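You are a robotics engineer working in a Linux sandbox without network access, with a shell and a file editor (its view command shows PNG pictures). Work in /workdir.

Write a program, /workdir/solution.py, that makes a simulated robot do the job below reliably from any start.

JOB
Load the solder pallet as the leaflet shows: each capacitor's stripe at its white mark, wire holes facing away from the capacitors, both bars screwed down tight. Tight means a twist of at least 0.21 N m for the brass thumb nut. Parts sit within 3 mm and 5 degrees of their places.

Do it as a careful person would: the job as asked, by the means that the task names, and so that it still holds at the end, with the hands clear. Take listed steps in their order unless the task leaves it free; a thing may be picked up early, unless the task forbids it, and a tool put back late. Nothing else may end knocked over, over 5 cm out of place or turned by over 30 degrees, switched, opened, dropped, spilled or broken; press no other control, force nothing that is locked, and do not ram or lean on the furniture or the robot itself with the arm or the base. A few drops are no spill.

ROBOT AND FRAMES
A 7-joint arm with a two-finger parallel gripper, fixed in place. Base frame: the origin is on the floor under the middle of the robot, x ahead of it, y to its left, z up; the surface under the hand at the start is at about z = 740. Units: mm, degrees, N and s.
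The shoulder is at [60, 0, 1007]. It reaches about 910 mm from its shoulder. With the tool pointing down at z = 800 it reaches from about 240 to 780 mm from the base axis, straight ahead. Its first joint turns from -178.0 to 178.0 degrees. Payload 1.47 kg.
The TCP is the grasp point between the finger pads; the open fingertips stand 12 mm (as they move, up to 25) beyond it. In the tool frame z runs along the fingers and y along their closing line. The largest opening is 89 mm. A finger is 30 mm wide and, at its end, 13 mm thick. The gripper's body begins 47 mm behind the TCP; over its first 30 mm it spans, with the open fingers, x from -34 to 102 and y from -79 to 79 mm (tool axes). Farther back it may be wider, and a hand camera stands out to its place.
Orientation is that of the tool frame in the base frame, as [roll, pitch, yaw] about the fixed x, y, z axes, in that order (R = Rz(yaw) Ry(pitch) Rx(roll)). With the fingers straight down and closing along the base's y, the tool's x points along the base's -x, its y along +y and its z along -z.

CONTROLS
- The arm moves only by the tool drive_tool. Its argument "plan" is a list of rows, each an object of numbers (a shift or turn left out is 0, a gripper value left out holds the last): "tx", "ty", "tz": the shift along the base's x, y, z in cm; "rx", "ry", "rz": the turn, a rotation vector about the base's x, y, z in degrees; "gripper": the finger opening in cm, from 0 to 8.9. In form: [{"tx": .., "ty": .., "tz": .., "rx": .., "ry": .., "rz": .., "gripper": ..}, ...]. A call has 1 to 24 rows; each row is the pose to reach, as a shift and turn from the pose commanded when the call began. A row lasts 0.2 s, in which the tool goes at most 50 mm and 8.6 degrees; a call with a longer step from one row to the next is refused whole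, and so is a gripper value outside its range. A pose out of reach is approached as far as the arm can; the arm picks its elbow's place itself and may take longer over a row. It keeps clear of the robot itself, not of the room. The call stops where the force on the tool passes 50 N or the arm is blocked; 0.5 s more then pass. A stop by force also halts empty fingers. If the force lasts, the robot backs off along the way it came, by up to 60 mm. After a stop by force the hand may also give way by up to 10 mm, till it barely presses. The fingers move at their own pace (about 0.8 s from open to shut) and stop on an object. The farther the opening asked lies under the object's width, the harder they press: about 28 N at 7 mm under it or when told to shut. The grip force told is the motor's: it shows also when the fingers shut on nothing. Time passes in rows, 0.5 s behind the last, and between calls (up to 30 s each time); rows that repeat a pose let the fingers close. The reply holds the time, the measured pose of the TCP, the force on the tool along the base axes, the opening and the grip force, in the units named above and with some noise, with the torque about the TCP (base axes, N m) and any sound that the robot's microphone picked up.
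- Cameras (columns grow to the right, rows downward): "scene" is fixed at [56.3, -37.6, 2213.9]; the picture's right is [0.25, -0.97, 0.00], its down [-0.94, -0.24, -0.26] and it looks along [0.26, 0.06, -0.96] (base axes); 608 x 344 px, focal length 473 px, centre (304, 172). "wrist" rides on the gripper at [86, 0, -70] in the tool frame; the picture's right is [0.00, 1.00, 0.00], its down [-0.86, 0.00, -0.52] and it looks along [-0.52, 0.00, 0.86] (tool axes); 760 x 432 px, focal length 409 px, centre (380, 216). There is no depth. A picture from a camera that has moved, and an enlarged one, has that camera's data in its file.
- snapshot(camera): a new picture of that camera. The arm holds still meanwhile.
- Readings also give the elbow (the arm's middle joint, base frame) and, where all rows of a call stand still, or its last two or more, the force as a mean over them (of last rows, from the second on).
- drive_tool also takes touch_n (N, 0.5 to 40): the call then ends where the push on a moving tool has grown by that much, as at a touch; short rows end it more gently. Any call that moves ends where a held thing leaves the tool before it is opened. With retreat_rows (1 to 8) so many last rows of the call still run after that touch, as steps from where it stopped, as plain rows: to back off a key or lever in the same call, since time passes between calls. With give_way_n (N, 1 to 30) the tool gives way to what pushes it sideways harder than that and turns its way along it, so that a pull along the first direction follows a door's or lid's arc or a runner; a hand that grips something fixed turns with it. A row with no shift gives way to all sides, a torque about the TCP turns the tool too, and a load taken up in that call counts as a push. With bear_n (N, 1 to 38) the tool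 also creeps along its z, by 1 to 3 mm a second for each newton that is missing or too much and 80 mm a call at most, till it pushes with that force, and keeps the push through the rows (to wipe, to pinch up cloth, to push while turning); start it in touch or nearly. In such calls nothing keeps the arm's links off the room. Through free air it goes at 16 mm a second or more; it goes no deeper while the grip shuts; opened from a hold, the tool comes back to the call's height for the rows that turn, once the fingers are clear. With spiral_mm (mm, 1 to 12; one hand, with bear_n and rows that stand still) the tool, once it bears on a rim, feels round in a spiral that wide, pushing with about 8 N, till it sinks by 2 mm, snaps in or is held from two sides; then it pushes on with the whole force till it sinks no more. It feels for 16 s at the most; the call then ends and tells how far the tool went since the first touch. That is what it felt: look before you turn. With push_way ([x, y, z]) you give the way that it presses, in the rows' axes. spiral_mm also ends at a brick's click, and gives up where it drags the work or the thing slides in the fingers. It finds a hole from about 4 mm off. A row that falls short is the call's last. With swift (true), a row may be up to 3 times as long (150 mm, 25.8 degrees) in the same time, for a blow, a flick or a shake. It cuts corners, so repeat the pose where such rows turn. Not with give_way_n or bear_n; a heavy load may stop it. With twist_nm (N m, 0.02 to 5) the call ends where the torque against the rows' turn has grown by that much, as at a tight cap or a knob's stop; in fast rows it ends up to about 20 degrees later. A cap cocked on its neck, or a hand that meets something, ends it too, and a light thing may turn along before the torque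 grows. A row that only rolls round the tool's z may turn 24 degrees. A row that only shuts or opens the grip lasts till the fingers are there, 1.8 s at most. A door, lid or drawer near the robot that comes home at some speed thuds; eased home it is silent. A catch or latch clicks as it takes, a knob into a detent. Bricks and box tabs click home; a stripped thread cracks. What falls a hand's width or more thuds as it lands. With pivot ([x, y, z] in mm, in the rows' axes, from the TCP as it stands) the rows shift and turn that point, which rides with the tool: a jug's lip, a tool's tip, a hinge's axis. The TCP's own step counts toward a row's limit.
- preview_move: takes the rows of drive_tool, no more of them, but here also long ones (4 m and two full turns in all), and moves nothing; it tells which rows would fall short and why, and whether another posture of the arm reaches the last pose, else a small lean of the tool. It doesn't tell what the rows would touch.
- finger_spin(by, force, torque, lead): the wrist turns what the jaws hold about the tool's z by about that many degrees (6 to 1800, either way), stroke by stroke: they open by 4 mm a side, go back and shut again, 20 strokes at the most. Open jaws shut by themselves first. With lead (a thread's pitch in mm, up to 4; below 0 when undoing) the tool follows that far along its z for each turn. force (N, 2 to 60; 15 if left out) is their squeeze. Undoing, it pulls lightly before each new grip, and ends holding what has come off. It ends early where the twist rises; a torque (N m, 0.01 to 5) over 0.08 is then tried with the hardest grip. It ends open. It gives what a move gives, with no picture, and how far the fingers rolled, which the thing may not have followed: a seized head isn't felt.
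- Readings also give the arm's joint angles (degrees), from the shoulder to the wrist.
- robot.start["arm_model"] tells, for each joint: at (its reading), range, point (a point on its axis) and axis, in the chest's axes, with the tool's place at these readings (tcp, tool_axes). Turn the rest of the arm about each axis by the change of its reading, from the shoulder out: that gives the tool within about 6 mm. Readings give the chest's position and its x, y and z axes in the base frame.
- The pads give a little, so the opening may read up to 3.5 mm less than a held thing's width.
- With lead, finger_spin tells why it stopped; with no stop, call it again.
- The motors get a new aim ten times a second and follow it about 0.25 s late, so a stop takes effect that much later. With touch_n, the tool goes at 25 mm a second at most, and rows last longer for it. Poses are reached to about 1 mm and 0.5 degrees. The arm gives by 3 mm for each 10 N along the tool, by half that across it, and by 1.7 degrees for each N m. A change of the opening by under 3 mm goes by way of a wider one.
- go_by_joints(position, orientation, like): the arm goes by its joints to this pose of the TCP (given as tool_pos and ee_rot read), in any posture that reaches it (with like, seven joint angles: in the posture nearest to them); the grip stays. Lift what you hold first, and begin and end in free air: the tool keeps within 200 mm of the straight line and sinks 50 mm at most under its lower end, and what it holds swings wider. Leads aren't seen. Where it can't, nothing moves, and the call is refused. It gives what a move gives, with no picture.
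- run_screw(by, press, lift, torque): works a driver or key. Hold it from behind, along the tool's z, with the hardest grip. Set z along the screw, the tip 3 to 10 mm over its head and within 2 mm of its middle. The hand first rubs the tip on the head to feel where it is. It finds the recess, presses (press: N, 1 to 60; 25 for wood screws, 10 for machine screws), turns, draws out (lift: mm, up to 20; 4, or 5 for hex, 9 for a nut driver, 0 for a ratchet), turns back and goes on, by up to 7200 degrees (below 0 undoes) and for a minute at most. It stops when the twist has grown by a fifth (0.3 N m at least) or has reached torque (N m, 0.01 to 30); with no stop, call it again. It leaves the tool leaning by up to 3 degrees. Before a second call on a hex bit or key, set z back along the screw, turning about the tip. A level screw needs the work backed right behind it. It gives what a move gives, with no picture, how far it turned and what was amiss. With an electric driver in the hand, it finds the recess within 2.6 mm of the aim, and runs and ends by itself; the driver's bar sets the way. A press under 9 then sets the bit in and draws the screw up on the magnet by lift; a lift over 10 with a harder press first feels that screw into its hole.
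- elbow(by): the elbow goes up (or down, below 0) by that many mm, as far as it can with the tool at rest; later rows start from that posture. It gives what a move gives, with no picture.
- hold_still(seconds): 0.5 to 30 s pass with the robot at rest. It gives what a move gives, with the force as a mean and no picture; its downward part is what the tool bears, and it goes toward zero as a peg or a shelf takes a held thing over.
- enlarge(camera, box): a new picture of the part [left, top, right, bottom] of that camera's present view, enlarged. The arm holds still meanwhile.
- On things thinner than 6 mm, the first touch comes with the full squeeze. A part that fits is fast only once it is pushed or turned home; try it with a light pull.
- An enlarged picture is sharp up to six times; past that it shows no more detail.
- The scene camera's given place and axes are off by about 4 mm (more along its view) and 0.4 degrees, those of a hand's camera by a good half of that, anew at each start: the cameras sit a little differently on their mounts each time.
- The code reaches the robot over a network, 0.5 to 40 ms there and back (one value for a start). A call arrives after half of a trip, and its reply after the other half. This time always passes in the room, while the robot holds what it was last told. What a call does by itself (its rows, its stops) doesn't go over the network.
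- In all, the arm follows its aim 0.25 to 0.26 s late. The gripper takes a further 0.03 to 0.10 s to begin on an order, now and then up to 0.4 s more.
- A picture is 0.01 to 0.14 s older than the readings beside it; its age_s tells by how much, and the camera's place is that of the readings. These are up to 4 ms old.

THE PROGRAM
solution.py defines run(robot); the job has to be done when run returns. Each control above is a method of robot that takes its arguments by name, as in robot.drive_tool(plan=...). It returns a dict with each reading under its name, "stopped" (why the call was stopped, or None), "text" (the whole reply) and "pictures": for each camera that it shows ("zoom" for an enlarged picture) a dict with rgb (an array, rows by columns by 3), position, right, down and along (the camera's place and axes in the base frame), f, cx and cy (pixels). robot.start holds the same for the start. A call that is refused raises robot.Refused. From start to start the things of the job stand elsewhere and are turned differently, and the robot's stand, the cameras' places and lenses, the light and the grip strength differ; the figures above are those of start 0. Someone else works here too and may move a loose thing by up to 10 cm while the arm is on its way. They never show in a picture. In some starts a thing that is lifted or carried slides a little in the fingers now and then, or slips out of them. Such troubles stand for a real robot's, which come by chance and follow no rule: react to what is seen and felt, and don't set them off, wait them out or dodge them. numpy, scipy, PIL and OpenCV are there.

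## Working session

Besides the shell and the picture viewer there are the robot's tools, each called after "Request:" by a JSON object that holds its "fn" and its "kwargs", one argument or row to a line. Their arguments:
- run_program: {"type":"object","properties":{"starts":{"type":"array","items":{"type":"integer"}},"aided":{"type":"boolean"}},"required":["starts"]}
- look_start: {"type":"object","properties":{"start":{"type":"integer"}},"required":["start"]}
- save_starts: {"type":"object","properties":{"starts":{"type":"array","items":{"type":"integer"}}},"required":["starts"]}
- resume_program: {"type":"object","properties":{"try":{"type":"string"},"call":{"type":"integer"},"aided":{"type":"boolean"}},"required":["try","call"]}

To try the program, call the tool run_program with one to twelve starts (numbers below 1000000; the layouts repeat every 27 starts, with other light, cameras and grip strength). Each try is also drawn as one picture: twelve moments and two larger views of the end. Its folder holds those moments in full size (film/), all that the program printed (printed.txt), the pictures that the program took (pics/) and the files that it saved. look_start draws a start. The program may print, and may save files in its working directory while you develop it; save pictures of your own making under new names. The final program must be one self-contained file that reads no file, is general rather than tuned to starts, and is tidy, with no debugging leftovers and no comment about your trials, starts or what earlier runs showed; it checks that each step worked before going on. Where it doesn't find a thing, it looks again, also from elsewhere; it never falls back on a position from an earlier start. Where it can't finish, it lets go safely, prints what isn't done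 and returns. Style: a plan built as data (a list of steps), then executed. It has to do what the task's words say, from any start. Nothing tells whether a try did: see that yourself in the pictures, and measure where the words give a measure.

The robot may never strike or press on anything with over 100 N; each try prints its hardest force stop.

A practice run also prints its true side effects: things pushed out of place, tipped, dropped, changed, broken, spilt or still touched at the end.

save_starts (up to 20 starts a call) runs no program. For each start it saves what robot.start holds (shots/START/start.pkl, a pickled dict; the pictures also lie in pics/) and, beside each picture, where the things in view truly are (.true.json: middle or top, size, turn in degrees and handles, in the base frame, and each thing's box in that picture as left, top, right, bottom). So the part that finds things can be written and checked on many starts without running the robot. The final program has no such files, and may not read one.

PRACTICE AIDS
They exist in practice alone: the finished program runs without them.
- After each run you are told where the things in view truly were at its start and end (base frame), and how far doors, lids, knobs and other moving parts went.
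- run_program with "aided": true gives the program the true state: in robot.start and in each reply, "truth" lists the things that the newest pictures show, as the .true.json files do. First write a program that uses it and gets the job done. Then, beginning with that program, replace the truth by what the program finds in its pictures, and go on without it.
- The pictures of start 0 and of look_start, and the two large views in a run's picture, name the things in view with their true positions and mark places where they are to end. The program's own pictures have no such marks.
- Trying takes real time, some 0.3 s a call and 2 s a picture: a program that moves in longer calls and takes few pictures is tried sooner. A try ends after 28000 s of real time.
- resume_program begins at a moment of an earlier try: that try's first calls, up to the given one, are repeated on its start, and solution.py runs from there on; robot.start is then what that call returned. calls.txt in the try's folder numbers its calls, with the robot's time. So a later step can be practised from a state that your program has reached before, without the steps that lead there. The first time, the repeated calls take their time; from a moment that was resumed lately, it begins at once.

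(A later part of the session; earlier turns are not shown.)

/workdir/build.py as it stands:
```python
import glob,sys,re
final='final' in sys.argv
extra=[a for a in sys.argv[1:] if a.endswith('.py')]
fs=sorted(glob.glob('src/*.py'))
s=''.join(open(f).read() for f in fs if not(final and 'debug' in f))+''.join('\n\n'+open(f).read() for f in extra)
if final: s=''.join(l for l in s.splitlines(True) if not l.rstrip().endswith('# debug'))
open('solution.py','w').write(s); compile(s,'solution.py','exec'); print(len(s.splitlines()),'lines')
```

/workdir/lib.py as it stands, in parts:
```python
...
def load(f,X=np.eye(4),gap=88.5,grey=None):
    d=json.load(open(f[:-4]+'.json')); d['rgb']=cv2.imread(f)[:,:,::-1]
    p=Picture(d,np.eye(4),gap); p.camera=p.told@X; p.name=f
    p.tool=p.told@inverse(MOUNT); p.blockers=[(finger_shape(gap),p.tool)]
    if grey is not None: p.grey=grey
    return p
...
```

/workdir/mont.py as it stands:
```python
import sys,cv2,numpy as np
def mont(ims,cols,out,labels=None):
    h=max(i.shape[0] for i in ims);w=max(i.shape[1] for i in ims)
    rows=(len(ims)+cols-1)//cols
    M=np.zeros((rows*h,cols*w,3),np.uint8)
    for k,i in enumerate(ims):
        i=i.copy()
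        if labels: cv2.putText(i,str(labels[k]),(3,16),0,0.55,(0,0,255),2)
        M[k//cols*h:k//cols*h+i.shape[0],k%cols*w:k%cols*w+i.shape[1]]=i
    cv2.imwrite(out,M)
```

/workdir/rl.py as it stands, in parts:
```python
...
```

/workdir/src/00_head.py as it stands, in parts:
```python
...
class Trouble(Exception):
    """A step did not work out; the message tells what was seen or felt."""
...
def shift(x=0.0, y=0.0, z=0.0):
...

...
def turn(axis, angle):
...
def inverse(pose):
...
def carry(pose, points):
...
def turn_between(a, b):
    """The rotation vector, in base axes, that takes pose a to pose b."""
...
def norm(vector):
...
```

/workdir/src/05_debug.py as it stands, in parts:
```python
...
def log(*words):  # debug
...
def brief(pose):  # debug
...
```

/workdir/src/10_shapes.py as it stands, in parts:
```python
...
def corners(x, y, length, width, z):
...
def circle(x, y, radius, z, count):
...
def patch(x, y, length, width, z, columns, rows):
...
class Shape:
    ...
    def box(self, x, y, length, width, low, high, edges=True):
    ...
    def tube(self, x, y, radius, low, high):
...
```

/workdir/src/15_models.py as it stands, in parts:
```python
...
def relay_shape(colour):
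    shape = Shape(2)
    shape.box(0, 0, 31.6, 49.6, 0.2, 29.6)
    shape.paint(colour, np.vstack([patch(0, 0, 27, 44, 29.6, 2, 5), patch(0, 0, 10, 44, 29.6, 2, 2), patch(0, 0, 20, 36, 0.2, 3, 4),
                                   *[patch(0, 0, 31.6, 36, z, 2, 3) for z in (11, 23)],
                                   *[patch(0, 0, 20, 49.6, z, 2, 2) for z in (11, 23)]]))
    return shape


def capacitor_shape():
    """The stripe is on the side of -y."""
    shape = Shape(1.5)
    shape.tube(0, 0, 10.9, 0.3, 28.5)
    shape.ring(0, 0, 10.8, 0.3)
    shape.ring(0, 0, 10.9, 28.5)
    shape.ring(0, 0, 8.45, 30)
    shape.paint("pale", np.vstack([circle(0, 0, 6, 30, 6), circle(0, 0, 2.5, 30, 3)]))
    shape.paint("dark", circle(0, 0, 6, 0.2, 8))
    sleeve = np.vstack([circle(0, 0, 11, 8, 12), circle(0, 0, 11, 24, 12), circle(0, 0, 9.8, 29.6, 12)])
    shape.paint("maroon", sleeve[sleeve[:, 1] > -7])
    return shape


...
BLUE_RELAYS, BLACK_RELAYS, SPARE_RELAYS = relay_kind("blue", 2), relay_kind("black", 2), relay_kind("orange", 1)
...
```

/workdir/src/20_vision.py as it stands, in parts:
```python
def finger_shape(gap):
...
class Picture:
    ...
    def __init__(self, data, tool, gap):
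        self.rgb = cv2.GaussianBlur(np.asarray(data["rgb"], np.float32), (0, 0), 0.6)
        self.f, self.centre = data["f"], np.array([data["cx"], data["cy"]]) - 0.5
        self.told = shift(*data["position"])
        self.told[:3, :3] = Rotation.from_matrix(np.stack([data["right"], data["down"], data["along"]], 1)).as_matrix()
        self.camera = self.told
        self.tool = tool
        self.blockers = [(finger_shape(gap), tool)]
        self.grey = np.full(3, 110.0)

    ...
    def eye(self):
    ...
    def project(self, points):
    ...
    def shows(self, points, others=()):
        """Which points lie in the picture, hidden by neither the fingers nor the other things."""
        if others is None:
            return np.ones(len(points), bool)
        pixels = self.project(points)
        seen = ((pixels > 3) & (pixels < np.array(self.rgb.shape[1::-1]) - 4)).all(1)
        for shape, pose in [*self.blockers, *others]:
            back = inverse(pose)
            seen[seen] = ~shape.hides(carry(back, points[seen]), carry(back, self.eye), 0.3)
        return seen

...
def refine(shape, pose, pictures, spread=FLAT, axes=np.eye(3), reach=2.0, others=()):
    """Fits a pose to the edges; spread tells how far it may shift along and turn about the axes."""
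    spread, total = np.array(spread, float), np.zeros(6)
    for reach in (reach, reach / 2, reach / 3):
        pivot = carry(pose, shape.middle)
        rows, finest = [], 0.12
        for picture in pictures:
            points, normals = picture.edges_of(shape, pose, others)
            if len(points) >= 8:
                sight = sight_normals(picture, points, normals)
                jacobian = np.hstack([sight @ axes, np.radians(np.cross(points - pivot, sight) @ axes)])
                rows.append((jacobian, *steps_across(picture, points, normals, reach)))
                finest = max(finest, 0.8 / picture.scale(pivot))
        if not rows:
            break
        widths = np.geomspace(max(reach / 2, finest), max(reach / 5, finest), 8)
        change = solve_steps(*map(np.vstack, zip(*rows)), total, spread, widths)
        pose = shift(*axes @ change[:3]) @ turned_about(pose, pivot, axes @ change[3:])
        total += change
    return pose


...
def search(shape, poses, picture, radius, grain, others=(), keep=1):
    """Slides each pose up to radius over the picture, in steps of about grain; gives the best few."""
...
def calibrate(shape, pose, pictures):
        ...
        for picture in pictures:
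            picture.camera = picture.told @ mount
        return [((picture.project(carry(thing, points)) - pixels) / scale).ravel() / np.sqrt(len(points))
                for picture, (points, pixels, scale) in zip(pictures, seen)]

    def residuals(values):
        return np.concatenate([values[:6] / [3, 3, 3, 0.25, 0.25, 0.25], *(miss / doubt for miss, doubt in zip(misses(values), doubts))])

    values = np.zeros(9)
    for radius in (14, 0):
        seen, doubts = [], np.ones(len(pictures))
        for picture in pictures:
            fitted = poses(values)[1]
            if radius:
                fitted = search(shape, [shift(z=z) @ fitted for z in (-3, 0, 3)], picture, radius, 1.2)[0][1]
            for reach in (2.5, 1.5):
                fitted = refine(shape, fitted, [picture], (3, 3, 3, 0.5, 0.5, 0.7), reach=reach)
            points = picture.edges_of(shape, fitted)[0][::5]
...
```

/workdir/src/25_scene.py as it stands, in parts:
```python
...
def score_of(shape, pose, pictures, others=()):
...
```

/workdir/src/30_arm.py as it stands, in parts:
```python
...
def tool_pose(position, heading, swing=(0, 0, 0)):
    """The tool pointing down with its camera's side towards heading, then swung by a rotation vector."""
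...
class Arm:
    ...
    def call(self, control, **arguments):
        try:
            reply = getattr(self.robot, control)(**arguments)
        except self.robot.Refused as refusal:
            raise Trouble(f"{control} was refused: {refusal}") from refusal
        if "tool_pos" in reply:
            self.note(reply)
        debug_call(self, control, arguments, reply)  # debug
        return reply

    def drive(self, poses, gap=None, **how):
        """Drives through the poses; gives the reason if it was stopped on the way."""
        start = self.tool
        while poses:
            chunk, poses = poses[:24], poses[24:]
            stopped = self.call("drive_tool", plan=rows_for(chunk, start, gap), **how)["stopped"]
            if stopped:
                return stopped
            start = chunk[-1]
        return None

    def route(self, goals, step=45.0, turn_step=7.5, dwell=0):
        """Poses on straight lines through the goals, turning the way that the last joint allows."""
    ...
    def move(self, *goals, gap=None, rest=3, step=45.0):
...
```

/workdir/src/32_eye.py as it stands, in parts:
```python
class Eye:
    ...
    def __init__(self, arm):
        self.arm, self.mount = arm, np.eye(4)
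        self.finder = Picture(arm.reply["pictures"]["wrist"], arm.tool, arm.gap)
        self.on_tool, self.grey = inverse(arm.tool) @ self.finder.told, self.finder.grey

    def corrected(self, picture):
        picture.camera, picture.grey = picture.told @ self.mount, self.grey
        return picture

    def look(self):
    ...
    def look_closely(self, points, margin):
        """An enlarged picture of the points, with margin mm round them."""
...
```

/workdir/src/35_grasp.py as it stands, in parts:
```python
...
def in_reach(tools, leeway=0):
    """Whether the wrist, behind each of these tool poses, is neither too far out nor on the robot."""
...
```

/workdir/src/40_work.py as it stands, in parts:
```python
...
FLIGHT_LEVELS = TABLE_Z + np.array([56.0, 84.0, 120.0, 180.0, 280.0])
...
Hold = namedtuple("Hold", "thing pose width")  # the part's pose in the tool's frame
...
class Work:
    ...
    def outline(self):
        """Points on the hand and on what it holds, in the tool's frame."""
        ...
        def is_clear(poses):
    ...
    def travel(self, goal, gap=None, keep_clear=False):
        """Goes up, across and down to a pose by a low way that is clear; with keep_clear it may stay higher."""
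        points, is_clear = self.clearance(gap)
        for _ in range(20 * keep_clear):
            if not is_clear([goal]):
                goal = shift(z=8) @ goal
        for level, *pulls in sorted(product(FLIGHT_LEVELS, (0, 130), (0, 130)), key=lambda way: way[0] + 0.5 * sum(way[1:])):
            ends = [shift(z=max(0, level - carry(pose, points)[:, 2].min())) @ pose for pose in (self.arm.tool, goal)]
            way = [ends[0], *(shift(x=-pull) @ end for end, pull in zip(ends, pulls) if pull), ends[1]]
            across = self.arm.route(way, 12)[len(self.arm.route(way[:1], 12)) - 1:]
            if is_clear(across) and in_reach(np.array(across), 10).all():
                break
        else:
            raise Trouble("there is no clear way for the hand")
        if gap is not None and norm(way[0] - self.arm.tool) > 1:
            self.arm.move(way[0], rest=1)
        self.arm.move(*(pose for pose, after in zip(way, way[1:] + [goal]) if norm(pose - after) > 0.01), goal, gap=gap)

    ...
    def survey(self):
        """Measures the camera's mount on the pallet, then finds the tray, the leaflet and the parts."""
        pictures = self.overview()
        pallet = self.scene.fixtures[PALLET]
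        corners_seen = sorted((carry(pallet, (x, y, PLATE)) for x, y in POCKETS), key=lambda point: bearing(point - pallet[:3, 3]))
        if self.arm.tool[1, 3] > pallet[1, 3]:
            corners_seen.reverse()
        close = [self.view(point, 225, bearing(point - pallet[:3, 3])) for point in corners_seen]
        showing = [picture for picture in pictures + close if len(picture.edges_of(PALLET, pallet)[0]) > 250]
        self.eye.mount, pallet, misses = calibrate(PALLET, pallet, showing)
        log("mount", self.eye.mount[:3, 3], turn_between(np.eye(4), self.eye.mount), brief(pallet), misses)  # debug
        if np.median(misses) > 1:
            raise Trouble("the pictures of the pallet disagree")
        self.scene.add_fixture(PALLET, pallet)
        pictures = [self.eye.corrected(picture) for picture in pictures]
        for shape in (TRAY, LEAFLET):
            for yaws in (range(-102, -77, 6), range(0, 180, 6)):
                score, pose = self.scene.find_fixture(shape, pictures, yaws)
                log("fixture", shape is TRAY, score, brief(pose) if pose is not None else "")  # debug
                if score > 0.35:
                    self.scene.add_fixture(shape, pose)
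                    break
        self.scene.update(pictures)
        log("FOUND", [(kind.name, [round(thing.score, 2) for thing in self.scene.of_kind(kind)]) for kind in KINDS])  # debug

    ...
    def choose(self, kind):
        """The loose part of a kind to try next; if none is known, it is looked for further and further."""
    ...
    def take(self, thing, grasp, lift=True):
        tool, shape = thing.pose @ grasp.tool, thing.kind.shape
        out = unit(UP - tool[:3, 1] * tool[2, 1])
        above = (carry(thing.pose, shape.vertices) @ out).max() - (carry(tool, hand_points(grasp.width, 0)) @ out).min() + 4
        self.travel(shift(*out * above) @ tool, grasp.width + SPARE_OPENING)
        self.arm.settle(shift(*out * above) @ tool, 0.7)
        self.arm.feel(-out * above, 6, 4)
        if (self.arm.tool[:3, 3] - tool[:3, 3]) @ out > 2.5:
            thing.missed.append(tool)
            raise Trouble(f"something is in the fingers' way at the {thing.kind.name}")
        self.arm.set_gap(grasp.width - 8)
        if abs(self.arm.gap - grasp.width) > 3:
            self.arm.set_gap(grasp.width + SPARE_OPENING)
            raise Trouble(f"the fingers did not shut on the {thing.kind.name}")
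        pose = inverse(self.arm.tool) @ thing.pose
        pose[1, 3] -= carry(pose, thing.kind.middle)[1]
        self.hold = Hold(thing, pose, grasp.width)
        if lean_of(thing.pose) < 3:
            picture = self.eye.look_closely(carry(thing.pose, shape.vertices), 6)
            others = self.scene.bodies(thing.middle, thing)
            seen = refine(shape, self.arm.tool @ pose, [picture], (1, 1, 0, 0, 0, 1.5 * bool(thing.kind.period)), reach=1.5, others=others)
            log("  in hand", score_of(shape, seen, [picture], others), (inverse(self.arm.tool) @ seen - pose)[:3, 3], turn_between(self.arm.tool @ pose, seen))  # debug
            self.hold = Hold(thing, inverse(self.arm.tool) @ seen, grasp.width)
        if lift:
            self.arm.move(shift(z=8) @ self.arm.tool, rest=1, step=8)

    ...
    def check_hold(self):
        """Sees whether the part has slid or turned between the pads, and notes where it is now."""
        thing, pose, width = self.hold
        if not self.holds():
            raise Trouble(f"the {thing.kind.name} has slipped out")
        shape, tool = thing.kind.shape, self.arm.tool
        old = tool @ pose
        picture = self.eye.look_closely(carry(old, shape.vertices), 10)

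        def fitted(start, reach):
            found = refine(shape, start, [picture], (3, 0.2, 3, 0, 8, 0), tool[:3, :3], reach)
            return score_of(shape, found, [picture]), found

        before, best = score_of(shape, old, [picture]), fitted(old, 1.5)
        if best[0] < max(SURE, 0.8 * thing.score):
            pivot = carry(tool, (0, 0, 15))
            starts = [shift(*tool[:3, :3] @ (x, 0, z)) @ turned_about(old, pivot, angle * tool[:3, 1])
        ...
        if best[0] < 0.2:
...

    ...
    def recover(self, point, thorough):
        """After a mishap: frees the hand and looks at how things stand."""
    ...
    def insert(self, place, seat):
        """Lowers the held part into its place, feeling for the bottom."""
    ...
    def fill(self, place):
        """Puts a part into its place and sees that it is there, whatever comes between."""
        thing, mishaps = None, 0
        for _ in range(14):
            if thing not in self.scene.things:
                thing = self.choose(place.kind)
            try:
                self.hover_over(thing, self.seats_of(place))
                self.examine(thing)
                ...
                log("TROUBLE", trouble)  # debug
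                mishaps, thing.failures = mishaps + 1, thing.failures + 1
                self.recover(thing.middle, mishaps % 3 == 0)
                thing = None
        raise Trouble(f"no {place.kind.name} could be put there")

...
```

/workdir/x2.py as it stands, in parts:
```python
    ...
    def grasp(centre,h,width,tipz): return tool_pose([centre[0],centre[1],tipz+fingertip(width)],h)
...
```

```bash
cd /workdir; f() { sed -n "$1" runs/016_start0/log.txt | grep -v '^   #\|blob\|  move' | sed 's/  */ /g; s/ lean 0.0//g' | cut -c1-150; }; f '60,345p'
```

```text
STEP put a board on the far left pocket cpu 26.49
 examine board 0.76 (511.5 -223.3 740.0 | 85.5) free 0.01 (511.5 -223.2 739.7 | 85.5 lean 0.3)
 sits the far left pocket [ -22.32 -311.62 -11. ] [ -0. 0. 175.52]
 in hand 0.71 [ 0.02 -0.78 -0. ] [-0. -0. 0.04]
 hold 0.27 0.59 1.89 [-1.28 0.24 -0.09] [-0. 0.09 0. ]
 SLID
 carrier 0.75 [0.06 0.05] 0.00
 insert 0 height 3.48 [-0.11 -0.22] [-0.11 -0.2 0.16]
 hold 0.58 0.59 0.21 [ 0.08 0.1 -0.08] [-0. 0.04 -0. ]
 carrier 0.76 [0.12 0.03] 0.00
 insert 1 height 3.78 [-0.22 -0.15] [ 0.09 -0.4 -0.34]
 hold 0.41 0.81 1.70 [0.42 1.2 0.38] [-0. 0. 0.]
 SLID
 carrier 0.76 [-0.16 0.15] -0.01
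 insert 2 height -0.19 [0.33 0.23] [0.1 0.1 0.17]
 examine board 0.88 (534.1 88.4 751.0 | -90.0) free 0.01 (534.1 88.4 751.0 | -90.0 lean 0.4)
 sits the far left pocket [ 0.25 -0.11 0. ] [-0. 0. 0.05]
STEP put a board on the far right pocket cpu 32.86
 examine board 0.82 (401.4 -216.3 740.0 | -98.2) free 0.00 (401.4 -216.3 740.0 | -98.2 lean 0.2)
 sits the far right pocket [-132.4 -167.05 -11. ] [-0. 0. -8.19]
 in hand 0.74 [-0.37 0.93 -0. ] [ 0. -0. -0.11]
 hold 0.75 0.77 0.38 [ 0.25 -0.03 -0.37] [-0. 0.18 -0. ]
 carrier 0.74 [-0.15 -0.39] -0.01
 insert 0 height 0.20 [ 0.62 -0.1 ] [-0. 0.1 0.22]
 examine board 0.86 (534.2 -49.3 751.0 | -89.8) free 0.01 (534.1 -49.4 750.9 | -89.8 lean 0.4)
 sits the far right pocket [ 0.49 0.37 -0. ] [0. 0. 0.25]
STEP put a board on the near left pocket cpu 34.76
 examine board 0.83 (371.9 -371.6 740.0 | -74.1) free -0.00 (371.9 -371.6 740.0 | -74.1 lean 0.1)
 sits the near left pocket [ -50.03 -459.75 -11. ] [-0. 0. 15.9]
 in hand 0.86 [-0.53 0.68 0. ] [ 0. -0. 0.08]
 hold 0.65 0.80 0.70 [0.49 0.01 0.14] [ 0. 0.1 -0. ]
 SLID
 carrier 0.77 [-0.2 0.14] -0.01
 insert 0 height 3.07 [0.99 0.04] [ 0.3 -0.1 -0.31]
 hold 0.79 0.80 0.18 [-0.05 0.12 0.05] [-0. 0.02 -0. ]
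 carrier 0.76 [0.15 0.05] 0.01
 insert 1 height 0.06 [0.16 0. ] [-0. -0.1 0.18]
 examine board 0.88 (421.7 88.3 751.0 | -89.9) free 0.00 (421.7 88.3 750.9 | -89.9 lean 0.1)
 sits the near left pocket [-0.15 -0.05 -0. ] [-0. 0. 0.15]
STEP put a board on the near right pocket cpu 36.99
 examine board 0.82 (497.9 -424.1 740.0 | -98.7) free 0.01 (497.9 -424.2 739.7 | -98.7 lean 0.2)
 sits the near right pocket [ 76.08 -374.6 -11. ] [-0. 0. -8.67]
 in hand 0.75 [-0.18 0.67 -0. ] [ 0. -0. -0.11]
 hold 0.73 0.78 0.42 [ 0.08 0.18 -0.05] [-0. 0.31 -0. ]
 carrier 0.73 [-0.07 -0.14] 0.04
 insert 0 height 0.30 [-0.72 -0.18] [-0. 0. -0.03]
 examine board 0.87 (421.3 -49.9 751.0 | -90.0) free -0.00 (421.3 -49.9 750.9 | -90.0 lean 0.1)
 sits the near right pocket [-0.53 -0.2 -0. ] [ 0. 0. -0.04]
STEP put a blue relay on its seat on the far left board cpu 38.77
 examine blue relay 0.89 (406.1 468.0 739.8 | 114.3) free 0.01 (406.0 468.2 740.1 | 114.3 lean 0.1)
 sits its seat on the far left board [-128.02 341.62 -12.8 ] [-0. 0. 24.24]
 in hand 0.87 [-0.02 0.6 0. ] [0. 0. 0.09]
 hold 0.19 0.77 2.35 [ 4.12 -0.3 -2.23] [-0. 1.17 -0. ]
 SLID
 carrier 0.86 [0.04 0.56] 0.09
 insert 0 height 8.72 [-0.09 -0.19] [ 0.43 -0.2 -0.16]
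 hold 0.69 0.74 0.58 [-0.56 -0.29 0.38] [ 0. -0.27 -0. ]
 carrier 0.88 [0.12 0.13] -0.10
 insert 1 height 8.76 [0.12 0.18] [-0.17 0.2 -0.05]
 hold 0.64 0.70 0.65 [-0.62 -0.36 0.28] [-0. -0.75 -0. ]
 carrier 0.87 [0.14 0.03] -0.00
 insert 2 height 2.30 [-1.82 -1.55] [-0.87 0.2 -0.35]
 hold 0.66 0.81 0.55 [-0.78 -0.01 0.17] [ 0. -0.45 -0. ]
 carrier 0.84 [-1.33 0.25] -0.05
 insert 3 height 2.00 [ 0.47 -3.4 ] [-0.97 0. -0.1 ]
 hold 0.70 0.76 0.33 [ 0.07 -0.19 -0.21] [ 0. 0.06 -0. ]
 carrier 0.86 [ 1.4 -1.24] 0.08
 insert 4 height 2.47 [-0.77 -2.56] [-0.47 0.1 -0.08]
 hold 0.69 0.79 0.95 [-0.99 -0.03 -0.07] [ 0. -1.16 -0. ]
 SLID
 carrier 0.86 [-0.73 0.2 ] -0.08
 insert 5 height 8.98 [-0.07 -0.01] [-0.01 0. -0.1 ]
TROUBLE the blue relay does not go into its place
 hold 0.58 0.71 1.28 [-2.05 -0.42 1.46] [-0. -0.52 0. ]
 SLID
 examine blue relay 0.89 (670.7 436.7 739.8 | 99.5) free 0.03 (670.8 436.8 739.9 | 99.6 lean 0.6)
 sits its seat on the far left board [136.96 310.36 -12.8 ] [-0. -0. 9.53]
 in hand 0.72 [ 0.32 -0.71 -0.12] [-0. -0. -0.01]
 hold 0.37 0.55 1.69 [ 1.8 0.22 -0.09] [ 0. 1.54 -0. ]
 SLID
 examine blue relay 0.86 (358.0 -339.9 739.8 | -149.8) free 0.02 (358.0 -339.9 740.1 | -150.0 lean 0.6)
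 sits its seat on the far left board [-175.8 -466.26 -12.8 ] [ -0. 0. -59.81]
 in hand 0.80 [-0.63 -0.59 -0. ] [ 0. -0. 0.41]
```

```bash
cd /workdir; sed -n '66,80p;222,236p' runs/016_start0/log.txt | sed 's/  */ /g; s/drive_tool//' | cut -c1-140; cat > lv.py <<'E'
# helpers to load the pictures of a run by call number
from lib import *
import re
def pics_of(d):
    fs=sorted(glob.glob(f'{d}/pics/*.png'),key=lambda f:int(f.split('/')[-1].split('_')[0]))[2:]
    ns=[int(l.split()[0][1:]) for l in open(d+'/log.txt') if l.startswith('   #') and (' snapshot ' in l or ' enlarge ' in l)]
    return dict(zip(ns,fs))
def show(d,ns,cols=3,w=640,out='view/a.png'):
    P=pics_of(d); mont([cv2.resize(cv2.imread(P[n]),(w,w*432//760),interpolation=cv2.INTER_AREA) for n in ns],cols,out,ns)
if __name__=='__main__':
    d=f'runs/{sys.argv[1]}_start{sys.argv[2]}'; ns=[int(a) for a in sys.argv[3:]]
    if not ns: print(list(pics_of(d)))
    else: show(d,ns,3 if len(ns)!=4 else 2,560 if len(ns)>2 else 760)
E
python lv.py 016 0 | cut -c1-400; ls runs/016_start0/pics/*.png | wc -l; grep -c 'snapshot\|enlarge' runs/016_start0/log.txt
```

```text
 move 0.00 26.20 (511.8 -220.3 776.1 | -94.5 lean 0.0) -> (533.9 85.3 787.1 | 90.0 lean 0.0)
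 #27 76.30  8 (511.7 -220.6 794.9 | -94.5 lean 0.1) gap 34.00 F [-0.5, 0.2, -0.5] q [-19 21 -7 121 4 38 66] 
 #28 77.80  5 {'touch_n': 6} (511.5 -220.2 776.6 | -94.5 lean 0.1) gap 34.00 F [-0.7, 0.6, -0.6] q [-19 23 -7 121 4 36 65] 
 #29 79.70  2 (511.8 -220.3 776.8 | -94.5 lean 0.1) gap 25.90 F [-0.2, 0.4, 3.0] q [-19 23 -7 121 4 36 65] 
 #30 None enlarge 0 (511.8 -220.3 776.8 | -94.5 lean 0.1) gap 25.90 F None q [0] 
 in hand 0.71 [ 0.02 -0.78 -0. ] [-0. -0. 0.04]
 #31 80.90  3 (511.9 -220.3 784.6 | -94.5 lean 0.1) gap 25.90 F [0.4, 0.1, -1.4] q [-19 22 -7 121 4 37 66] 
 #32 86.30  24 (530.8 35.7 860.2 | 60.5 lean 0.3) gap 25.90 F [-0.2, -0.1, -0.5] q [-10 9 15 125 -4 46 -54] 
 #33 88.80  10 (534.1 85.3 804.7 | 90.0 lean 0.2) gap 25.90 F [0.6, 0.3, -0.5] q [ -8 17 18 125 -8 38 -74] 
 #34 None snapshot 0 (534.1 85.3 804.7 | 90.0 lean 0.2) gap 25.90 F None q [0] 
 hold 0.27 0.59 1.89 [-1.28 0.24 -0.09] [-0. 0.09 0. ]
 SLID
 #35 None snapshot 0 (534.1 85.3 804.7 | 90.0 lean 0.2) gap 25.90 F None q [0] 
 carrier 0.75 [0.06 0.05] 0.00
 #36 92.50  4 (534.8 86.6 792.9 | 90.0 lean 0.4) gap 25.90 F [-0.6, 0.7, 0.1] q [ -7 19 18 126 -10 37 -72] 
 move 1.80 50 (406.1 468.0 776.7 | 114.3 lean 0.0) -> (534.1 126.4 789.5 | -90.0 lean 0.0)
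 #127 219.30  8 (406.7 467.1 797.5 | 114.3 lean 0.3) gap 57.60 F [0.3, -0.5, -0.4] q [ 25 38 34 100 -27 50 -44] 
 #128 220.40  3 (406.6 468.8 796.2 | 114.3 lean 0.3) gap 57.60 F [0.0, -0.4, -0.1] q [ 25 39 33 99 -27 50 -44] 
 #129 221.50  3 (405.8 468.6 796.4 | 114.3 lean 0.3) gap 57.60 F [0.6, 0.3, 0.5] q [ 25 38 33 100 -27 50 -44] 
 #130 223.10  5 {'touch_n': 6} (405.1 468.0 777.8 | 114.3 lean 0.3) gap 57.60 F [-0.6, -0.1, 0.6] q [ 26 40 32 100 -28 48 -43] 
 #131 224.70  2 (405.0 468.0 778.0 | 114.3 lean 0.3) gap 49.90 F [0.0, 0.0, 0.8] q [ 26 40 32 100 -28 48 -43] 
 #132 None enlarge 0 (405.0 468.0 778.0 | 114.3 lean 0.3) gap 49.90 F None q [0] 
 in hand 0.87 [-0.02 0.6 0. ] [0. 0. 0.09]
 #133 225.90  3 (405.8 467.6 786.0 | 114.3 lean 0.3) gap 49.90 F [0.6, -0.3, -0.6] q [ 26 39 33 100 -28 49 -43] 
 #134 231.30  24 (502.8 212.0 861.7 | -39.0 lean 0.1) gap 49.90 F [0.2, -0.2, -0.3] q [ 17 12 9 121 -2 47 66] 
 #135 234.40  13 (535.0 125.9 809.3 | -90.1 lean 0.3) gap 49.90 F [0.1, 0.0, -0.3] q [ 15 18 0 123 0 40 105] 
 #136 None enlarge 0 (535.0 125.9 809.3 | -90.1 lean 0.3) gap 49.90 F None q [0] 
 hold 0.19 0.77 2.35 [ 4.12 -0.3 -2.23] [-0. 1.17 -0. ]
 SLID
 #137 None snapshot 0 (535.0 125.9 809.3 | -90.1 lean 0.3) gap 49.90 F None q [0] 
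[3, 5, 7, 9, 12, 14, 16, 18, 20, 22, 24, 26, 30, 34, 35, 40, 41, 45, 46, 51, 53, 61, 64, 65, 75, 77, 81, 84, 85, 92, 93, 100, 102, 110, 113, 114, 124, 126, 132, 136, 137, 144, 145, 149, 150, 155, 156, 162, 163, 169, 170, 176, 183, 185, 189, 196, 200, 206, 210, 213, 214, 223, 225, 232, 235, 236, 246, 248, 254, 258, 259, 266, 267, 271, 272, 281, 282, 289, 290, 300, 304, 308, 312, 322, 328, 333, 336,
182
180
```

```bash
cd /workdir; python lv.py 016 0 30 34 45 132 136 169
```

```text
(no output)
```

View /workdir/view/a.png

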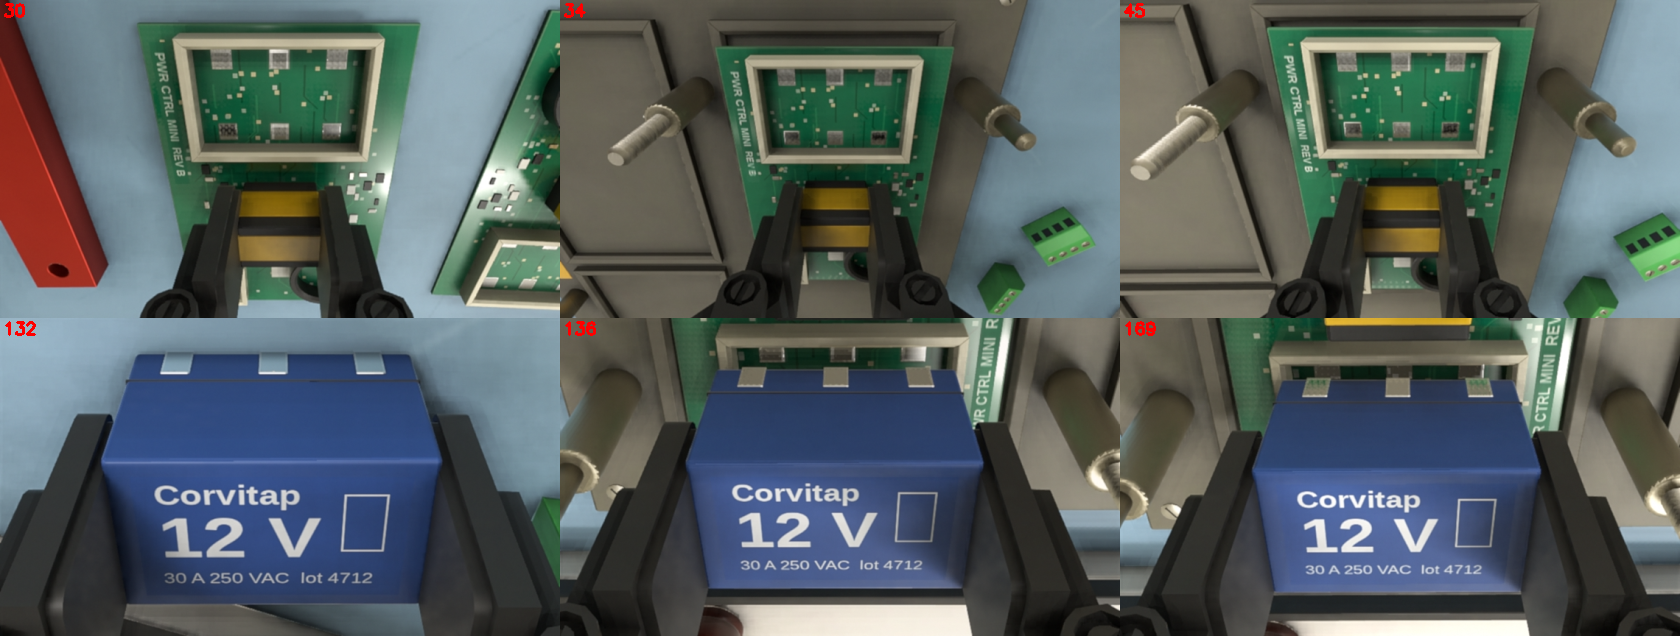

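```bash
cd /workdir; cat > /tmp/a.py <<'E'
import sys; sys.path.insert(0,'/workdir')
from lv import *
d='runs/016_start0'; P=pics_of(d); L={int(l.split()[0][1:]):l for l in open(d+'/log.txt') if l.startswith('   #')}
for n in (26,30,34,40,45,61,64,81,84,132,136,144,169):
    p=load(P[n]); m=re.search(r'\((\S+) (\S+) (\S+) \| (\S+) lean',L[n]); v=[float(x) for x in m.groups()]
    T=tool_pose(v[:3],v[3]); C=inverse(T)@p.told
    print(n,v,C[:3,3].round(2),turn_between(MOUNT,C).round(2),round(p.f,1),p.centre.round(1))
print(open(P[132][:-4]+'.json').read())
def base(n):
    p=load(P[n]); k=p.f/409/3; im=cv2.imread(P[n])
    M=np.array([[k,0,p.centre[0]-k*(1140-760)],[0,k,p.centre[1]-k*(648-648-60)]]); return cv2.warpAffine(im,M,(760,620),flags=cv2.WARP_INVERSE_MAP|cv2.INTER_LINEAR)
ims=[]
for a,b in ((30,34),(132,136)):
    A,B=(cv2.cvtColor(base(n),cv2.COLOR_BGR2GRAY) for n in (a,b)); ims.append(np.dstack([A,A,B]))
mont(ims,2,'view/a.png')
E
python /tmp/a.py
```

```text
26 [512.2, -220.3, 837.5, -94.5] [ 86.11  -0.66 -70.  ] [-0.02  0.19 -0.05] 558.7 [385.4 294.8]
30 [511.8, -220.3, 776.8, -94.5] [ 86.11  -0.76 -70.  ] [-0.    0.18  0.01] 486.1 [386.5 212.2]
34 [534.1, 85.3, 804.7, 90.0] [ 84.8   0.9 -70.2] [-0.09  0.23  0.04] 408.7 [379.5 215.5]
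40 [534.7, 86.7, 799.2, 90.1] [ 85.3    1.05 -69.6 ] [ 0.04 -0.17 -0.04] 457.7 [388.7 208.1]
45 [534.4, 86.2, 799.6, 89.7] [ 85.4    0.25 -69.4 ] [-0.42  0.03  0.04] 457.7 [388.7 208.1]
61 [401.2, -218.1, 775.5, 81.8] [ 85.02   1.08 -69.6 ] [ 0.1  -0.01  0.02] 487.9 [385.9 206.1]
64 [533.1, -50.0, 801.4, 89.9] [ 85.1    0.55 -70.1 ] [-0.29  0.09  0.04] 455.7 [380.9 205.7]
81 [372.3, -373.7, 774.9, 106.1] [ 84.87   0.56 -69.5 ] [-0.12 -0.08  0.02] 484.4 [384.7 206.6]
84 [419.0, 87.1, 803.3, 90.3] [ 85.2    0.95 -69.6 ] [0.23 0.07 0.  ] 408.7 [379.5 215.5]
132 [405.0, 468.0, 778.0, 114.3] [ 85.05   0.22 -69.4 ] [-0.35 -0.07  0.02] 944.6 [384.4  42.7]
136 [535.0, 125.9, 809.3, -90.1] [ 86.1   -0.95 -69.9 ] [-0.17  0.26 -0.04] 824.5 [386.1  64.7]
144 [534.2, 129.7, 803.0, -90.1] [ 88.3   -0.95 -67.  ] [-0.05 -1.64 -0.03] 799.5 [388.4  79. ]
169 [533.6, 126.4, 802.6, -90.1] [ 87.    -1.15 -68.2 ] [-0.41 -0.77  0.01] 799.5 [388.4  79. ]
{"position": [370.2, 545.6, 847.4], "right": [0.9115, 0.4112, 0.0061], "down": [0.3485, -0.7803, 0.5192], "along": [0.2182, -0.4712, -0.8546], "f": 944.6, "cx": 384.9, "cy": 43.2, "age_s": 0.039}
```

```bash
cd /workdir; cat > /tmp/a.py <<'E'
import sys; sys.path.insert(0,'/workdir')
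from lv import *
for d in ('runs/016_start0','runs/014_start0'):
    P=pics_of(d); L={int(l.split()[0][1:]):l for l in open(d+'/log.txt') if l.startswith('   #')}
    A=[];B=[];X=[]
    for n,f in P.items():
        j=json.load(open(f[:-4]+'.json')); R=np.stack([j['right'],j['down'],j['along']],1)
        v=[float(x) for x in re.search(r'\((\S+) (\S+) (\S+) \| (\S+) lean',L[n]).groups()]
        A.append(np.hstack([R,np.eye(3)])); B.append(np.array(j['position'])-v[:3]); X.append(v)
    A=np.vstack(A);B=np.hstack(B); s=np.linalg.lstsq(A,B,rcond=None)[0]; r=(A@s-B).reshape(-1,3)
    print(s.round(2),r.std(0).round(3),abs(r).max(0).round(2))
E
python /tmp/a.py
```

```text
[ 3.0000e-02 -3.6970e+01 -1.0445e+02  7.6000e-01 -5.8000e-01 -5.4000e-01] [0.16  0.137 0.162] [0.34 0.31 0.49]
[-2.000e-02 -3.701e+01 -1.044e+02  7.200e-01 -5.300e-01 -4.800e-01] [0.169 0.147 0.149] [0.51 0.51 0.5 ]
```

```bash
cd /workdir; tail -14 runs/016_start0/log.txt | sed 's/  */ /g; s/drive_tool//' | cut -c1-150; sed -n '632,641p;790,822p' runs/016_start0/log.txt | sed 's/  */ /g; s/drive_tool//' | cut -c1-150 | grep -v '^ #'
```

```text
 insert 5 height 9.85 [ 0.81 -0.21] [ 0.43 -0.6 -0.11]
TROUBLE the capacitor does not go into its place
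 #748 1167.90  19 (443.4 -437.3 810.1 | -135.3 lean 4.9) gap 21.60 F [0.1, -0.6, -0.7] q [ 0 60 -71 95 65 74 49] 
 #749 None enlarge 0 (443.4 -437.3 810.1 | -135.3 lean 4.9) gap 21.60 F None q [0] 
 hold 0.34 0.50 0.94 [ 0.56 -0.15 -1.45] [-0. -0.14 -0. ]
 SLID
 #750 1170.20  4 (442.7 -438.1 781.7 | -134.8 lean 5.1) gap 21.60 F [-0.1, -0.5, -0.8] q [ -1 62 -68 95 66 72 48] 
 #751 1172.20  15 {'touch_n': 4} (442.4 -437.5 773.4 | -134.8 lean 5.1) gap 21.60 F [-0.7, -0.1, 0.5] q [ -1 63 -67 96 67 71 48] stopped in row 7: the
 #752 1173.30  2 (442.4 -437.5 773.4 | -134.8 lean 5.1) gap 29.60 F [0.5, 0.5, 0.5] q [ -1 63 -67 96 67 71 48] 
 #753 1175.00  6 (442.4 -438.1 833.2 | -134.9 lean 5.0) gap 29.60 F [0.0, -0.1, 0.7] q [ 0 57 -71 95 61 75 50] 
 #754 1180.50  21 (332.6 256.3 964.6 | -22.0 lean 31.1) gap 88.70 F [0.5, -0.7, -0.8] q [ 143 102 -118 140 64 88 22] 
 #755 None snapshot 0 (332.6 256.3 964.6 | -22.0 lean 31.1) gap 88.70 F None q [0] 
 #756 1182.70  23 (340.7 247.3 966.2 | -0.4 lean 23.9) gap 88.70 F [0.4, -0.2, 0.1] q [ 135 104 -123 142 71 97 -6] 
 #757 1185.90  11 (379.7 1.8 1000.0 | -0.3 lean 0.1) gap 88.70 F [0.8, -0.6, -0.1] q [ 99 68 -128 135 47 98 -47] 
TROUBLE there is no clear way for the hand
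 hold 0.39 0.52 1.12 [-0.16 0.07 -0.89] [ 0. 0.21 -0. ]
 SLID
 carrier 0.88 [-0.4 -0.01] 0.08
 insert 0 height 0.69 [ 0.46 -0.03] [ 0.21 -0.1 0.01]
 examine black relay 0.63 (422.3 126.5 752.6 | -89.7 lean 0.0) free 0.07 (422.9 127.4 752.3 | -88.9 lean 4.2)
 study black relay 0.56 (422.1 127.0 752.6 | -89.6 lean 0.0) free 0.58 (422.4 128.7 754.4 | -89.6 lean 4.1)
 sits its seat on the near left board [-0.01 0.5 0. ] [-0. 0. 0.38]
STEP put a black relay on its seat on the near right board cpu 89.99
 move 2.01 50 (361.5 -340.3 776.7 | -150.0 lean 0.0) -> (421.3 -11.9 789.5 | -90.0 lean 0.0)
 examine black relay 0.69 (363.0 -339.1 739.8 | -149.3 lean 0.0) free -0.01 (363.1 -339.3 740.0 | -150.6 lean 1.5)
 sits its seat on the near right board [ -58.24 -327.25 -12.8 ] [ -0. 0. -59.28]
 move 1.80 50 (363.0 -339.1 776.7 | -149.3 lean 0.0) -> (421.3 -11.9 789.5 | -90.0 lean 0.0)
```

```bash
cd /workdir; sed -n '634,640p' runs/016_start0/log.txt | sed 's/  */ /g; s/drive_tool//' | cut -c1-170; python - <<'E'
s=open('src/20_vision.py').read()
s=s.replace('''        self.camera = self.told
        self.tool = tool
        self.blockers = [(finger_shape(gap), tool)]
''','''        self.camera, self.tool, self.fingers = self.told, tool, finger_shape(gap)
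''').replace("[*self.blockers, *others]","[(self.fingers, self.tool), *others]")
s=s.replace('''        for picture in pictures:
            picture.camera = picture.told @ mount
''','''        for picture, camera in zip(pictures, cameras):
            picture.camera = camera @ mount
''').replace("    values = np.zeros(9)\n","    values, cameras = np.zeros(9), [picture.camera for picture in pictures]\n")
open('src/20_vision.py','w').write(s)

s=open('src/32_eye.py').read()
s=s.replace("self.arm, self.mount = arm, np.eye(4)","self.arm, self.offset, self.mount = arm, np.zeros(3), np.eye(4)")
s=s.replace('''        picture.camera, picture.grey = picture.told @ self.mount, self.grey
        return picture
''','''        camera = shift(*-self.offset) @ picture.told
        picture.camera, picture.tool, picture.grey = camera @ self.mount, camera @ inverse(self.on_tool), self.grey
        return picture

    def align(self, pictures, tools):
        """Finds the steady offset between the places told for the camera and those read for the tool."""
        terms = np.vstack([np.hstack([tool[:3, :3], np.eye(3)]) for tool in tools])
        gaps = np.concatenate([picture.told[:3, 3] - tool[:3, 3] for picture, tool in zip(pictures, tools)])
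        self.on_tool[:3, 3], self.offset = np.linalg.lstsq(terms, gaps, rcond=None)[0].reshape(2, 3)
        turns = [tool[:3, :3].T @ picture.told[:3, :3] for picture, tool in zip(pictures, tools)]
        self.on_tool[:3, :3] = Rotation.from_matrix(turns).mean().as_matrix()
''')
s=s.replace("def align(self, pictures, tools):","def align(self, pictures):").replace("        terms = np.vstack([np.hstack([tool[:3, :3], np.eye(3)]) for tool in tools])","        terms = np.vstack([np.hstack([picture.reading[:3, :3], np.eye(3)]) for picture in pictures])")
s=s.replace("picture.told[:3, 3] - tool[:3, 3] for picture, tool in zip(pictures, tools)","picture.told[:3, 3] - picture.reading[:3, 3] for picture in pictures").replace("tool[:3, :3].T @ picture.told[:3, :3] for picture, tool in zip(pictures, tools)","picture.reading[:3, :3].T @ picture.told[:3, :3] for picture in pictures")
open('src/32_eye.py','w').write(s)
s=open('src/20_vision.py').read()
s=s.replace("        self.camera, self.tool, self.fingers = self.told, tool, finger_shape(gap)\n","        self.reading, self.fingers = tool, finger_shape(gap)\n        self.camera, self.tool = self.told, tool\n")
open('src/20_vision.py','w').write(s)

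s=open('src/40_work.py').read()
s=s.replace('''        showing = [picture for picture in pictures + close if len(''','''        self.eye.align(pictures + close)
        showing = [picture for picture in map(self.eye.corrected, pictures + close) if len(''')
s=s.replace('log("mount", self.eye.mount','log("mount", self.eye.offset, self.eye.mount')
s=s.replace('''            seen = refine(shape, self.arm.tool @ pose, [picture], (1, 1, 0, 0, 0, 1.5 * bool(thing.kind.period)), reach=1.5, others=others)
            log("  in hand", score_of(shape, seen, [picture], others), (inverse(self.arm.tool) @ seen - pose)[:3, 3], turn_between(self.arm.tool @ pose, seen))  # debug
            self.hold = Hold(thing, inverse(self.arm.tool) @ seen, grasp.width)
''','''            seen = refine(shape, self.arm.tool @ pose, [picture], (1, 1, 0, 0, 0, 1.5 * bool(thing.kind.period)), reach=1.5, others=others)
            log("  in hand", score_of(shape, seen, [picture], others), (inverse(picture.tool) @ seen - pose)[:3, 3], turn_between(self.arm.tool @ pose, seen))  # debug
            self.hold = Hold(thing, inverse(picture.tool) @ seen, grasp.width)
''')
s=s.replace('''        shape, tool = thing.kind.shape, self.arm.tool
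        old = tool @ pose
        picture = self.eye.look_closely(carry(old, shape.vertices), 10)
''','''        shape = thing.kind.shape
        picture = self.eye.look_closely(carry(self.arm.tool @ pose, shape.vertices), 10)
        tool, old = picture.tool, picture.tool @ pose
''')
s=s.replace('''        if gap is not None and norm(way[0] - self.arm.tool) > 1:
            self.arm.move(way[0], rest=1)
''','''        strayed = abs(self.arm.reply["joint angles"][2]) > 30
        if (strayed or gap is not None) and norm(way[0] - self.arm.tool) > 1:
            self.arm.move(way[0], rest=1)
        if strayed:
            self.arm.call("elbow", by=300)
''')
s=s.replace('''            raise Trouble("there is no clear way for the hand")''','''            log("  no way", brief(self.arm.tool), brief(goal), is_clear(across), in_reach(np.array(across), 10))  # debug
            raise Trouble("there is no clear way for the hand")''')
s=s.replace('''                self.recover(thing.middle, mishaps % 3 == 0)
                thing = None
''','''                self.recover(thing.middle, mishaps % 3 == 0)
                thing = None
''')
open('src/40_work.py','w').write(s)
s=open('src/15_models.py').read()
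s=s.replace("shape.box(0, 0, 31.6, 49.6, 0.2, 29.6)","shape.box(0, 0, 31.6, 49.6, 0, 29.6)").replace("patch(0, 0, 20, 36, 0.2, 3, 4)","patch(0, 0, 20, 36, 0, 3, 4)").replace("shape.tube(0, 0, 10.9, 0.3, 28.5)","shape.tube(0, 0, 10.9, 0, 28.5)").replace("circle(0, 0, 6, 0.2, 8)","circle(0, 0, 6, 0, 8)")
open('src/15_models.py','w').write(s)
s=open('lib.py').read().replace("; p.blockers=[(finger_shape(gap),p.tool)]",""); open('lib.py','w').write(s)
s=open('src/30_arm.py').read()
s=s.replace("        if \"tool_pos\" in reply:","        if \"tool_pos\" in reply and \"joint angles\" in reply:"); open('src/30_arm.py','w').write(s)
E
cat > /tmp/a.py <<'E'
import sys; sys.path.insert(0,'/workdir')
from lv import *
d='runs/016_start0'; P=pics_of(d); X=shift(1.94,2.78,1.41)
ims=[]
for n,T in ((126,shift(406.1,468,740)@turn('z',114.3)),(132,shift(405.6,467.7,740)@turn('z',114.3))):
    p=load(P[n],X,50); T=refine(BLUE_RELAYS.shape,T,[p],reach=1.5); im=cv2.imread(P[n])
    side=np.sign(carry(inverse(T),p.eye)[0])
    u,v=np.meshgrid(np.arange(-28,28,.1),np.arange(32,-2,-.1)); ims.append(cv2.remap(im,p.project(carry(T,np.stack([0*u+side*15.8,u,v],-1))).astype(np.float32),None,1))
    g=ims[-1][:,200:250].astype(float).mean((1,2)); print('seam z',32-.1*(150+np.argmin((g-cv2.blur(g[:,None],(1,21))[:,0])[150:290])))
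    u,v=np.meshgrid(np.arange(-28,28,.1),np.arange(17,-17,-.1)); ims.append(cv2.remap(im,p.project(carry(T,np.stack([-v,u,0*u+29.6],-1))).astype(np.float32),None,1))
mont(ims,4,'view/a.png')
E
python /tmp/a.py
```

```text
 #420 666.10  24 (306.8 393.0 801.3 | -27.0 lean 48.8) gap 57.60 F [-0.8, -0.1, -0.8] q [ 63 26 15 121 -61 68 146] 
 #421 667.20  3 (306.5 392.5 801.1 | -26.8 lean 48.7) gap 57.60 F [-0.3, -0.6, 0.2] q [ 63 26 16 121 -61 67 146] 
 #422 668.30  3 (306.3 393.5 799.9 | -26.8 lean 48.7) gap 57.60 F [0.5, -0.3, -0.7] q [ 63 26 15 121 -61 68 146] 
 #423 670.50  8 {'touch_n': 6} (305.9 393.7 767.7 | -26.8 lean 48.7) gap 57.60 F [0.0, 0.1, -0.3] q [ 64 30 14 120 -63 66 150] 
 #424 672.10  2 (305.8 393.7 767.8 | -26.8 lean 48.7) gap 49.90 F [0.7, -0.6, 0.9] q [ 64 30 14 120 -63 66 150] 
 #425 673.20  3 (305.7 393.7 775.7 | -26.8 lean 48.7) gap 49.90 F [0.1, 0.2, -0.8] q [ 63 29 15 120 -62 66 149] 
TROUBLE there is no clear way for the hand
seam z 8.599999999999998
seam z 8.899999999999999
```

```bash
cd /workdir; python - <<'E'
s=open('src/15_models.py').read()
s=s.replace("    shape.box(0, 0, 31.6, 49.6, 0, 29.6)\n","    shape.box(0, 0, 31.6, 49.6, 0, 29.6)\n    shape.outline(corners(0, 0, 31.7, 49.7, 8.7))\n")
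open('src/15_models.py','w').write(s)
s=open('src/40_work.py').read()
i=s.index('        for level, *pulls in sorted'); j=s.index('        strayed =')
s=s[:i]+'''        way = None
        for level, *pulls in sorted(product(FLIGHT_LEVELS, (0, 130), (0, 130)), key=lambda way: way[0] + 0.5 * sum(way[1:])):
            ends = [shift(z=max(0, level - carry(pose, points)[:, 2].min())) @ pose for pose in (self.arm.tool, goal)]
            corners_ = [ends[0], *(shift(x=-pull) @ end for end, pull in zip(ends, pulls) if pull), ends[1]]
            across = self.arm.route(corners_, 12)[len(self.arm.route(ends[:1], 12)) - 1:]
            if is_clear(across):
                reached = in_reach(np.array(across), 10).all()
                way = corners_ if reached or way is None else way
                if reached:
                    break
        if way is None:
            log("  no way", brief(self.arm.tool), brief(goal))  # debug
            raise Trouble("there is no clear way for the hand")
'''.replace('corners_','stops')+s[j:]
s=s.replace('''        thing, mishaps = None, 0
        for _ in range(14):
            if thing not in self.scene.things:
                thing = self.choose(place.kind)
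            try:
''','''        thing, mishaps, upset = None, 0, None
        for _ in range(14):
            try:
                if upset is not None:
                    self.recover(upset, mishaps % 3 == 0)
                    thing = upset = None
                if thing not in self.scene.things:
                    thing = self.choose(place.kind)
''').replace('''                mishaps, thing.failures = mishaps + 1, thing.failures + 1
                self.recover(thing.middle, mishaps % 3 == 0)
                thing = None
''','''                if thing is None and mishaps > 2:
                    raise
                mishaps, upset = mishaps + 1, self.arm.tool[:3, 3] if thing is None else thing.middle
                if thing is not None:
                    thing.failures += 1
''')
open('src/40_work.py','w').write(s)
E
python build.py
```

```text
1667 lines
```

Request:
{"fn": "run_program", "kwargs": {
  "starts": [0]
}}

```text
start 0: the program ran to its end; ended at 1660 s after 876 calls; force stops 0; side effects: none; picture: runs/017_start0/film.png
truly, at the start (base frame, mm): small circuit board middle [371.0, -371.0, 753.0], turned -74.0 degrees; small circuit board middle [401.0, -216.0, 753.0], turned -98.0 degrees; small circuit board middle [497.0, -423.0, 753.0], turned -99.0 degrees; small circuit board middle [511.0, -223.0, 753.0], turned 86.0 degrees; blue power relay middle [669.0, 437.0, 755.0], turned 100.0 degrees; blue power relay middle [405.0, 469.0, 755.0], turned -66.0 degrees; black power relay middle [319.0, 387.0, 755.0], turned -26.0 degrees; black power relay middle [451.0, 306.0, 767.0], turned 33.0 degrees; capacitor middle [597.0, 303.0, 767.0], turned -70.0 degrees; capacitor middle [577.0, 220.0, 767.0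], turned -147.0 degrees; capacitor middle [518.0, 290.0, 767.0], turned 82.0 degrees; capacitor middle [368.0, 243.0, 767.0], turned -49.0 degrees; terminal block middle [478.0, 471.0, 750.0], turned -164.0 degrees; terminal block middle [642.0, -7.0, 750.0], turned 77.0 degrees; terminal block middle [660.0, 41.0, 750.0], turned -140.0 degrees; terminal block middle [544.0, 473.0, 750.0], turned -173.0 degrees
truly, at the end (base frame, mm): small circuit board middle [415.0, 90.0, 764.0], turned -92.0 degrees; small circuit board middle [521.0, -53.0, 764.0], turned -92.0 degrees; small circuit board middle [409.0, -47.0, 764.0], turned -92.0 degrees; small circuit board middle [527.0, 86.0, 764.0], turned -92.0 degrees; blue power relay middle [523.0, -15.0, 768.0], turned -92.0 degrees; blue power relay middle [529.0, 124.0, 768.0], turned 87.0 degrees; black power relay middle [411.0, -9.0, 768.0], turned 88.0 degrees; black power relay middle [417.0, 128.0, 768.0], turned -92.0 degrees; capacitor middle [426.0, -87.0, 768.0], turned -91.0 degrees; capacitor middle [432.0, 50.0, 768.0], turned -92.0 degrees; capacitor middle [537.0, -92.0, 768.0], turned -93.0 degrees; terminal block middle [388.0, 52.0, 763.0], turned -92.0 degrees; terminal block middle [500.0, 48.0, 763.0], turned -92.0 degrees; terminal block middle [383.0, -85.0, 763.0], turned -92.0 degrees; hold-down bar middle [472.0, 125.0, 789.0], turned 88.0 degrees; hold-down bar middle [467.0, -12.0, 789.0], turned -93.0 degrees
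Stopped: no thumb nut could be put there.
Not done: put a thumb nut on the right stud; screw down the nut on the right stud; take the hand away.
```

```bash
cd /workdir; python rl.py 017
```

```text
== 0: steps 23 last "put a thumb nut on the right stud cpu 72.97" calls 876 retries 16 slid 5 study 3
     843 #556 thumb nut on the right stud | SLID
     858 #567 thumb nut on the right stud | SLID
     873 #578 thumb nut on the right stud | SLID
     918 #609 thumb nut on the right stud | SLID
     921 #610 thumb nut on the right stud | TROUBLE the thumb nut has turned in the fingers
     1111 #751 thumb nut on the right stud | SLID
     1143 #775 thumb nut on the right stud | TROUBLE the thumb nut is not where it was seen
     1156 #784 thumb nut on the right stud | TROUBLE there is no way to take the thumb nut
     1180 #805 thumb nut on the right stud | TROUBLE there is no way to take the thumb nut
     1190 #812 thumb nut on the right stud | TROUBLE there is no way to take the thumb nut
     1200 #819 thumb nut on the right stud | TROUBLE there is no way to take the thumb nut
     1224 #840 thumb nut on the right stud | TROUBLE there is no way to take the thumb nut
     1234 #847 thumb nut on the right stud | TROUBLE there is no way to take the thumb nut
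     1244 #854 thumb nut on the right stud | TROUBLE there is no way to take the thumb nut
     1268 #875 thumb nut on the right stud | TROUBLE there is no way to take the thumb nut
```

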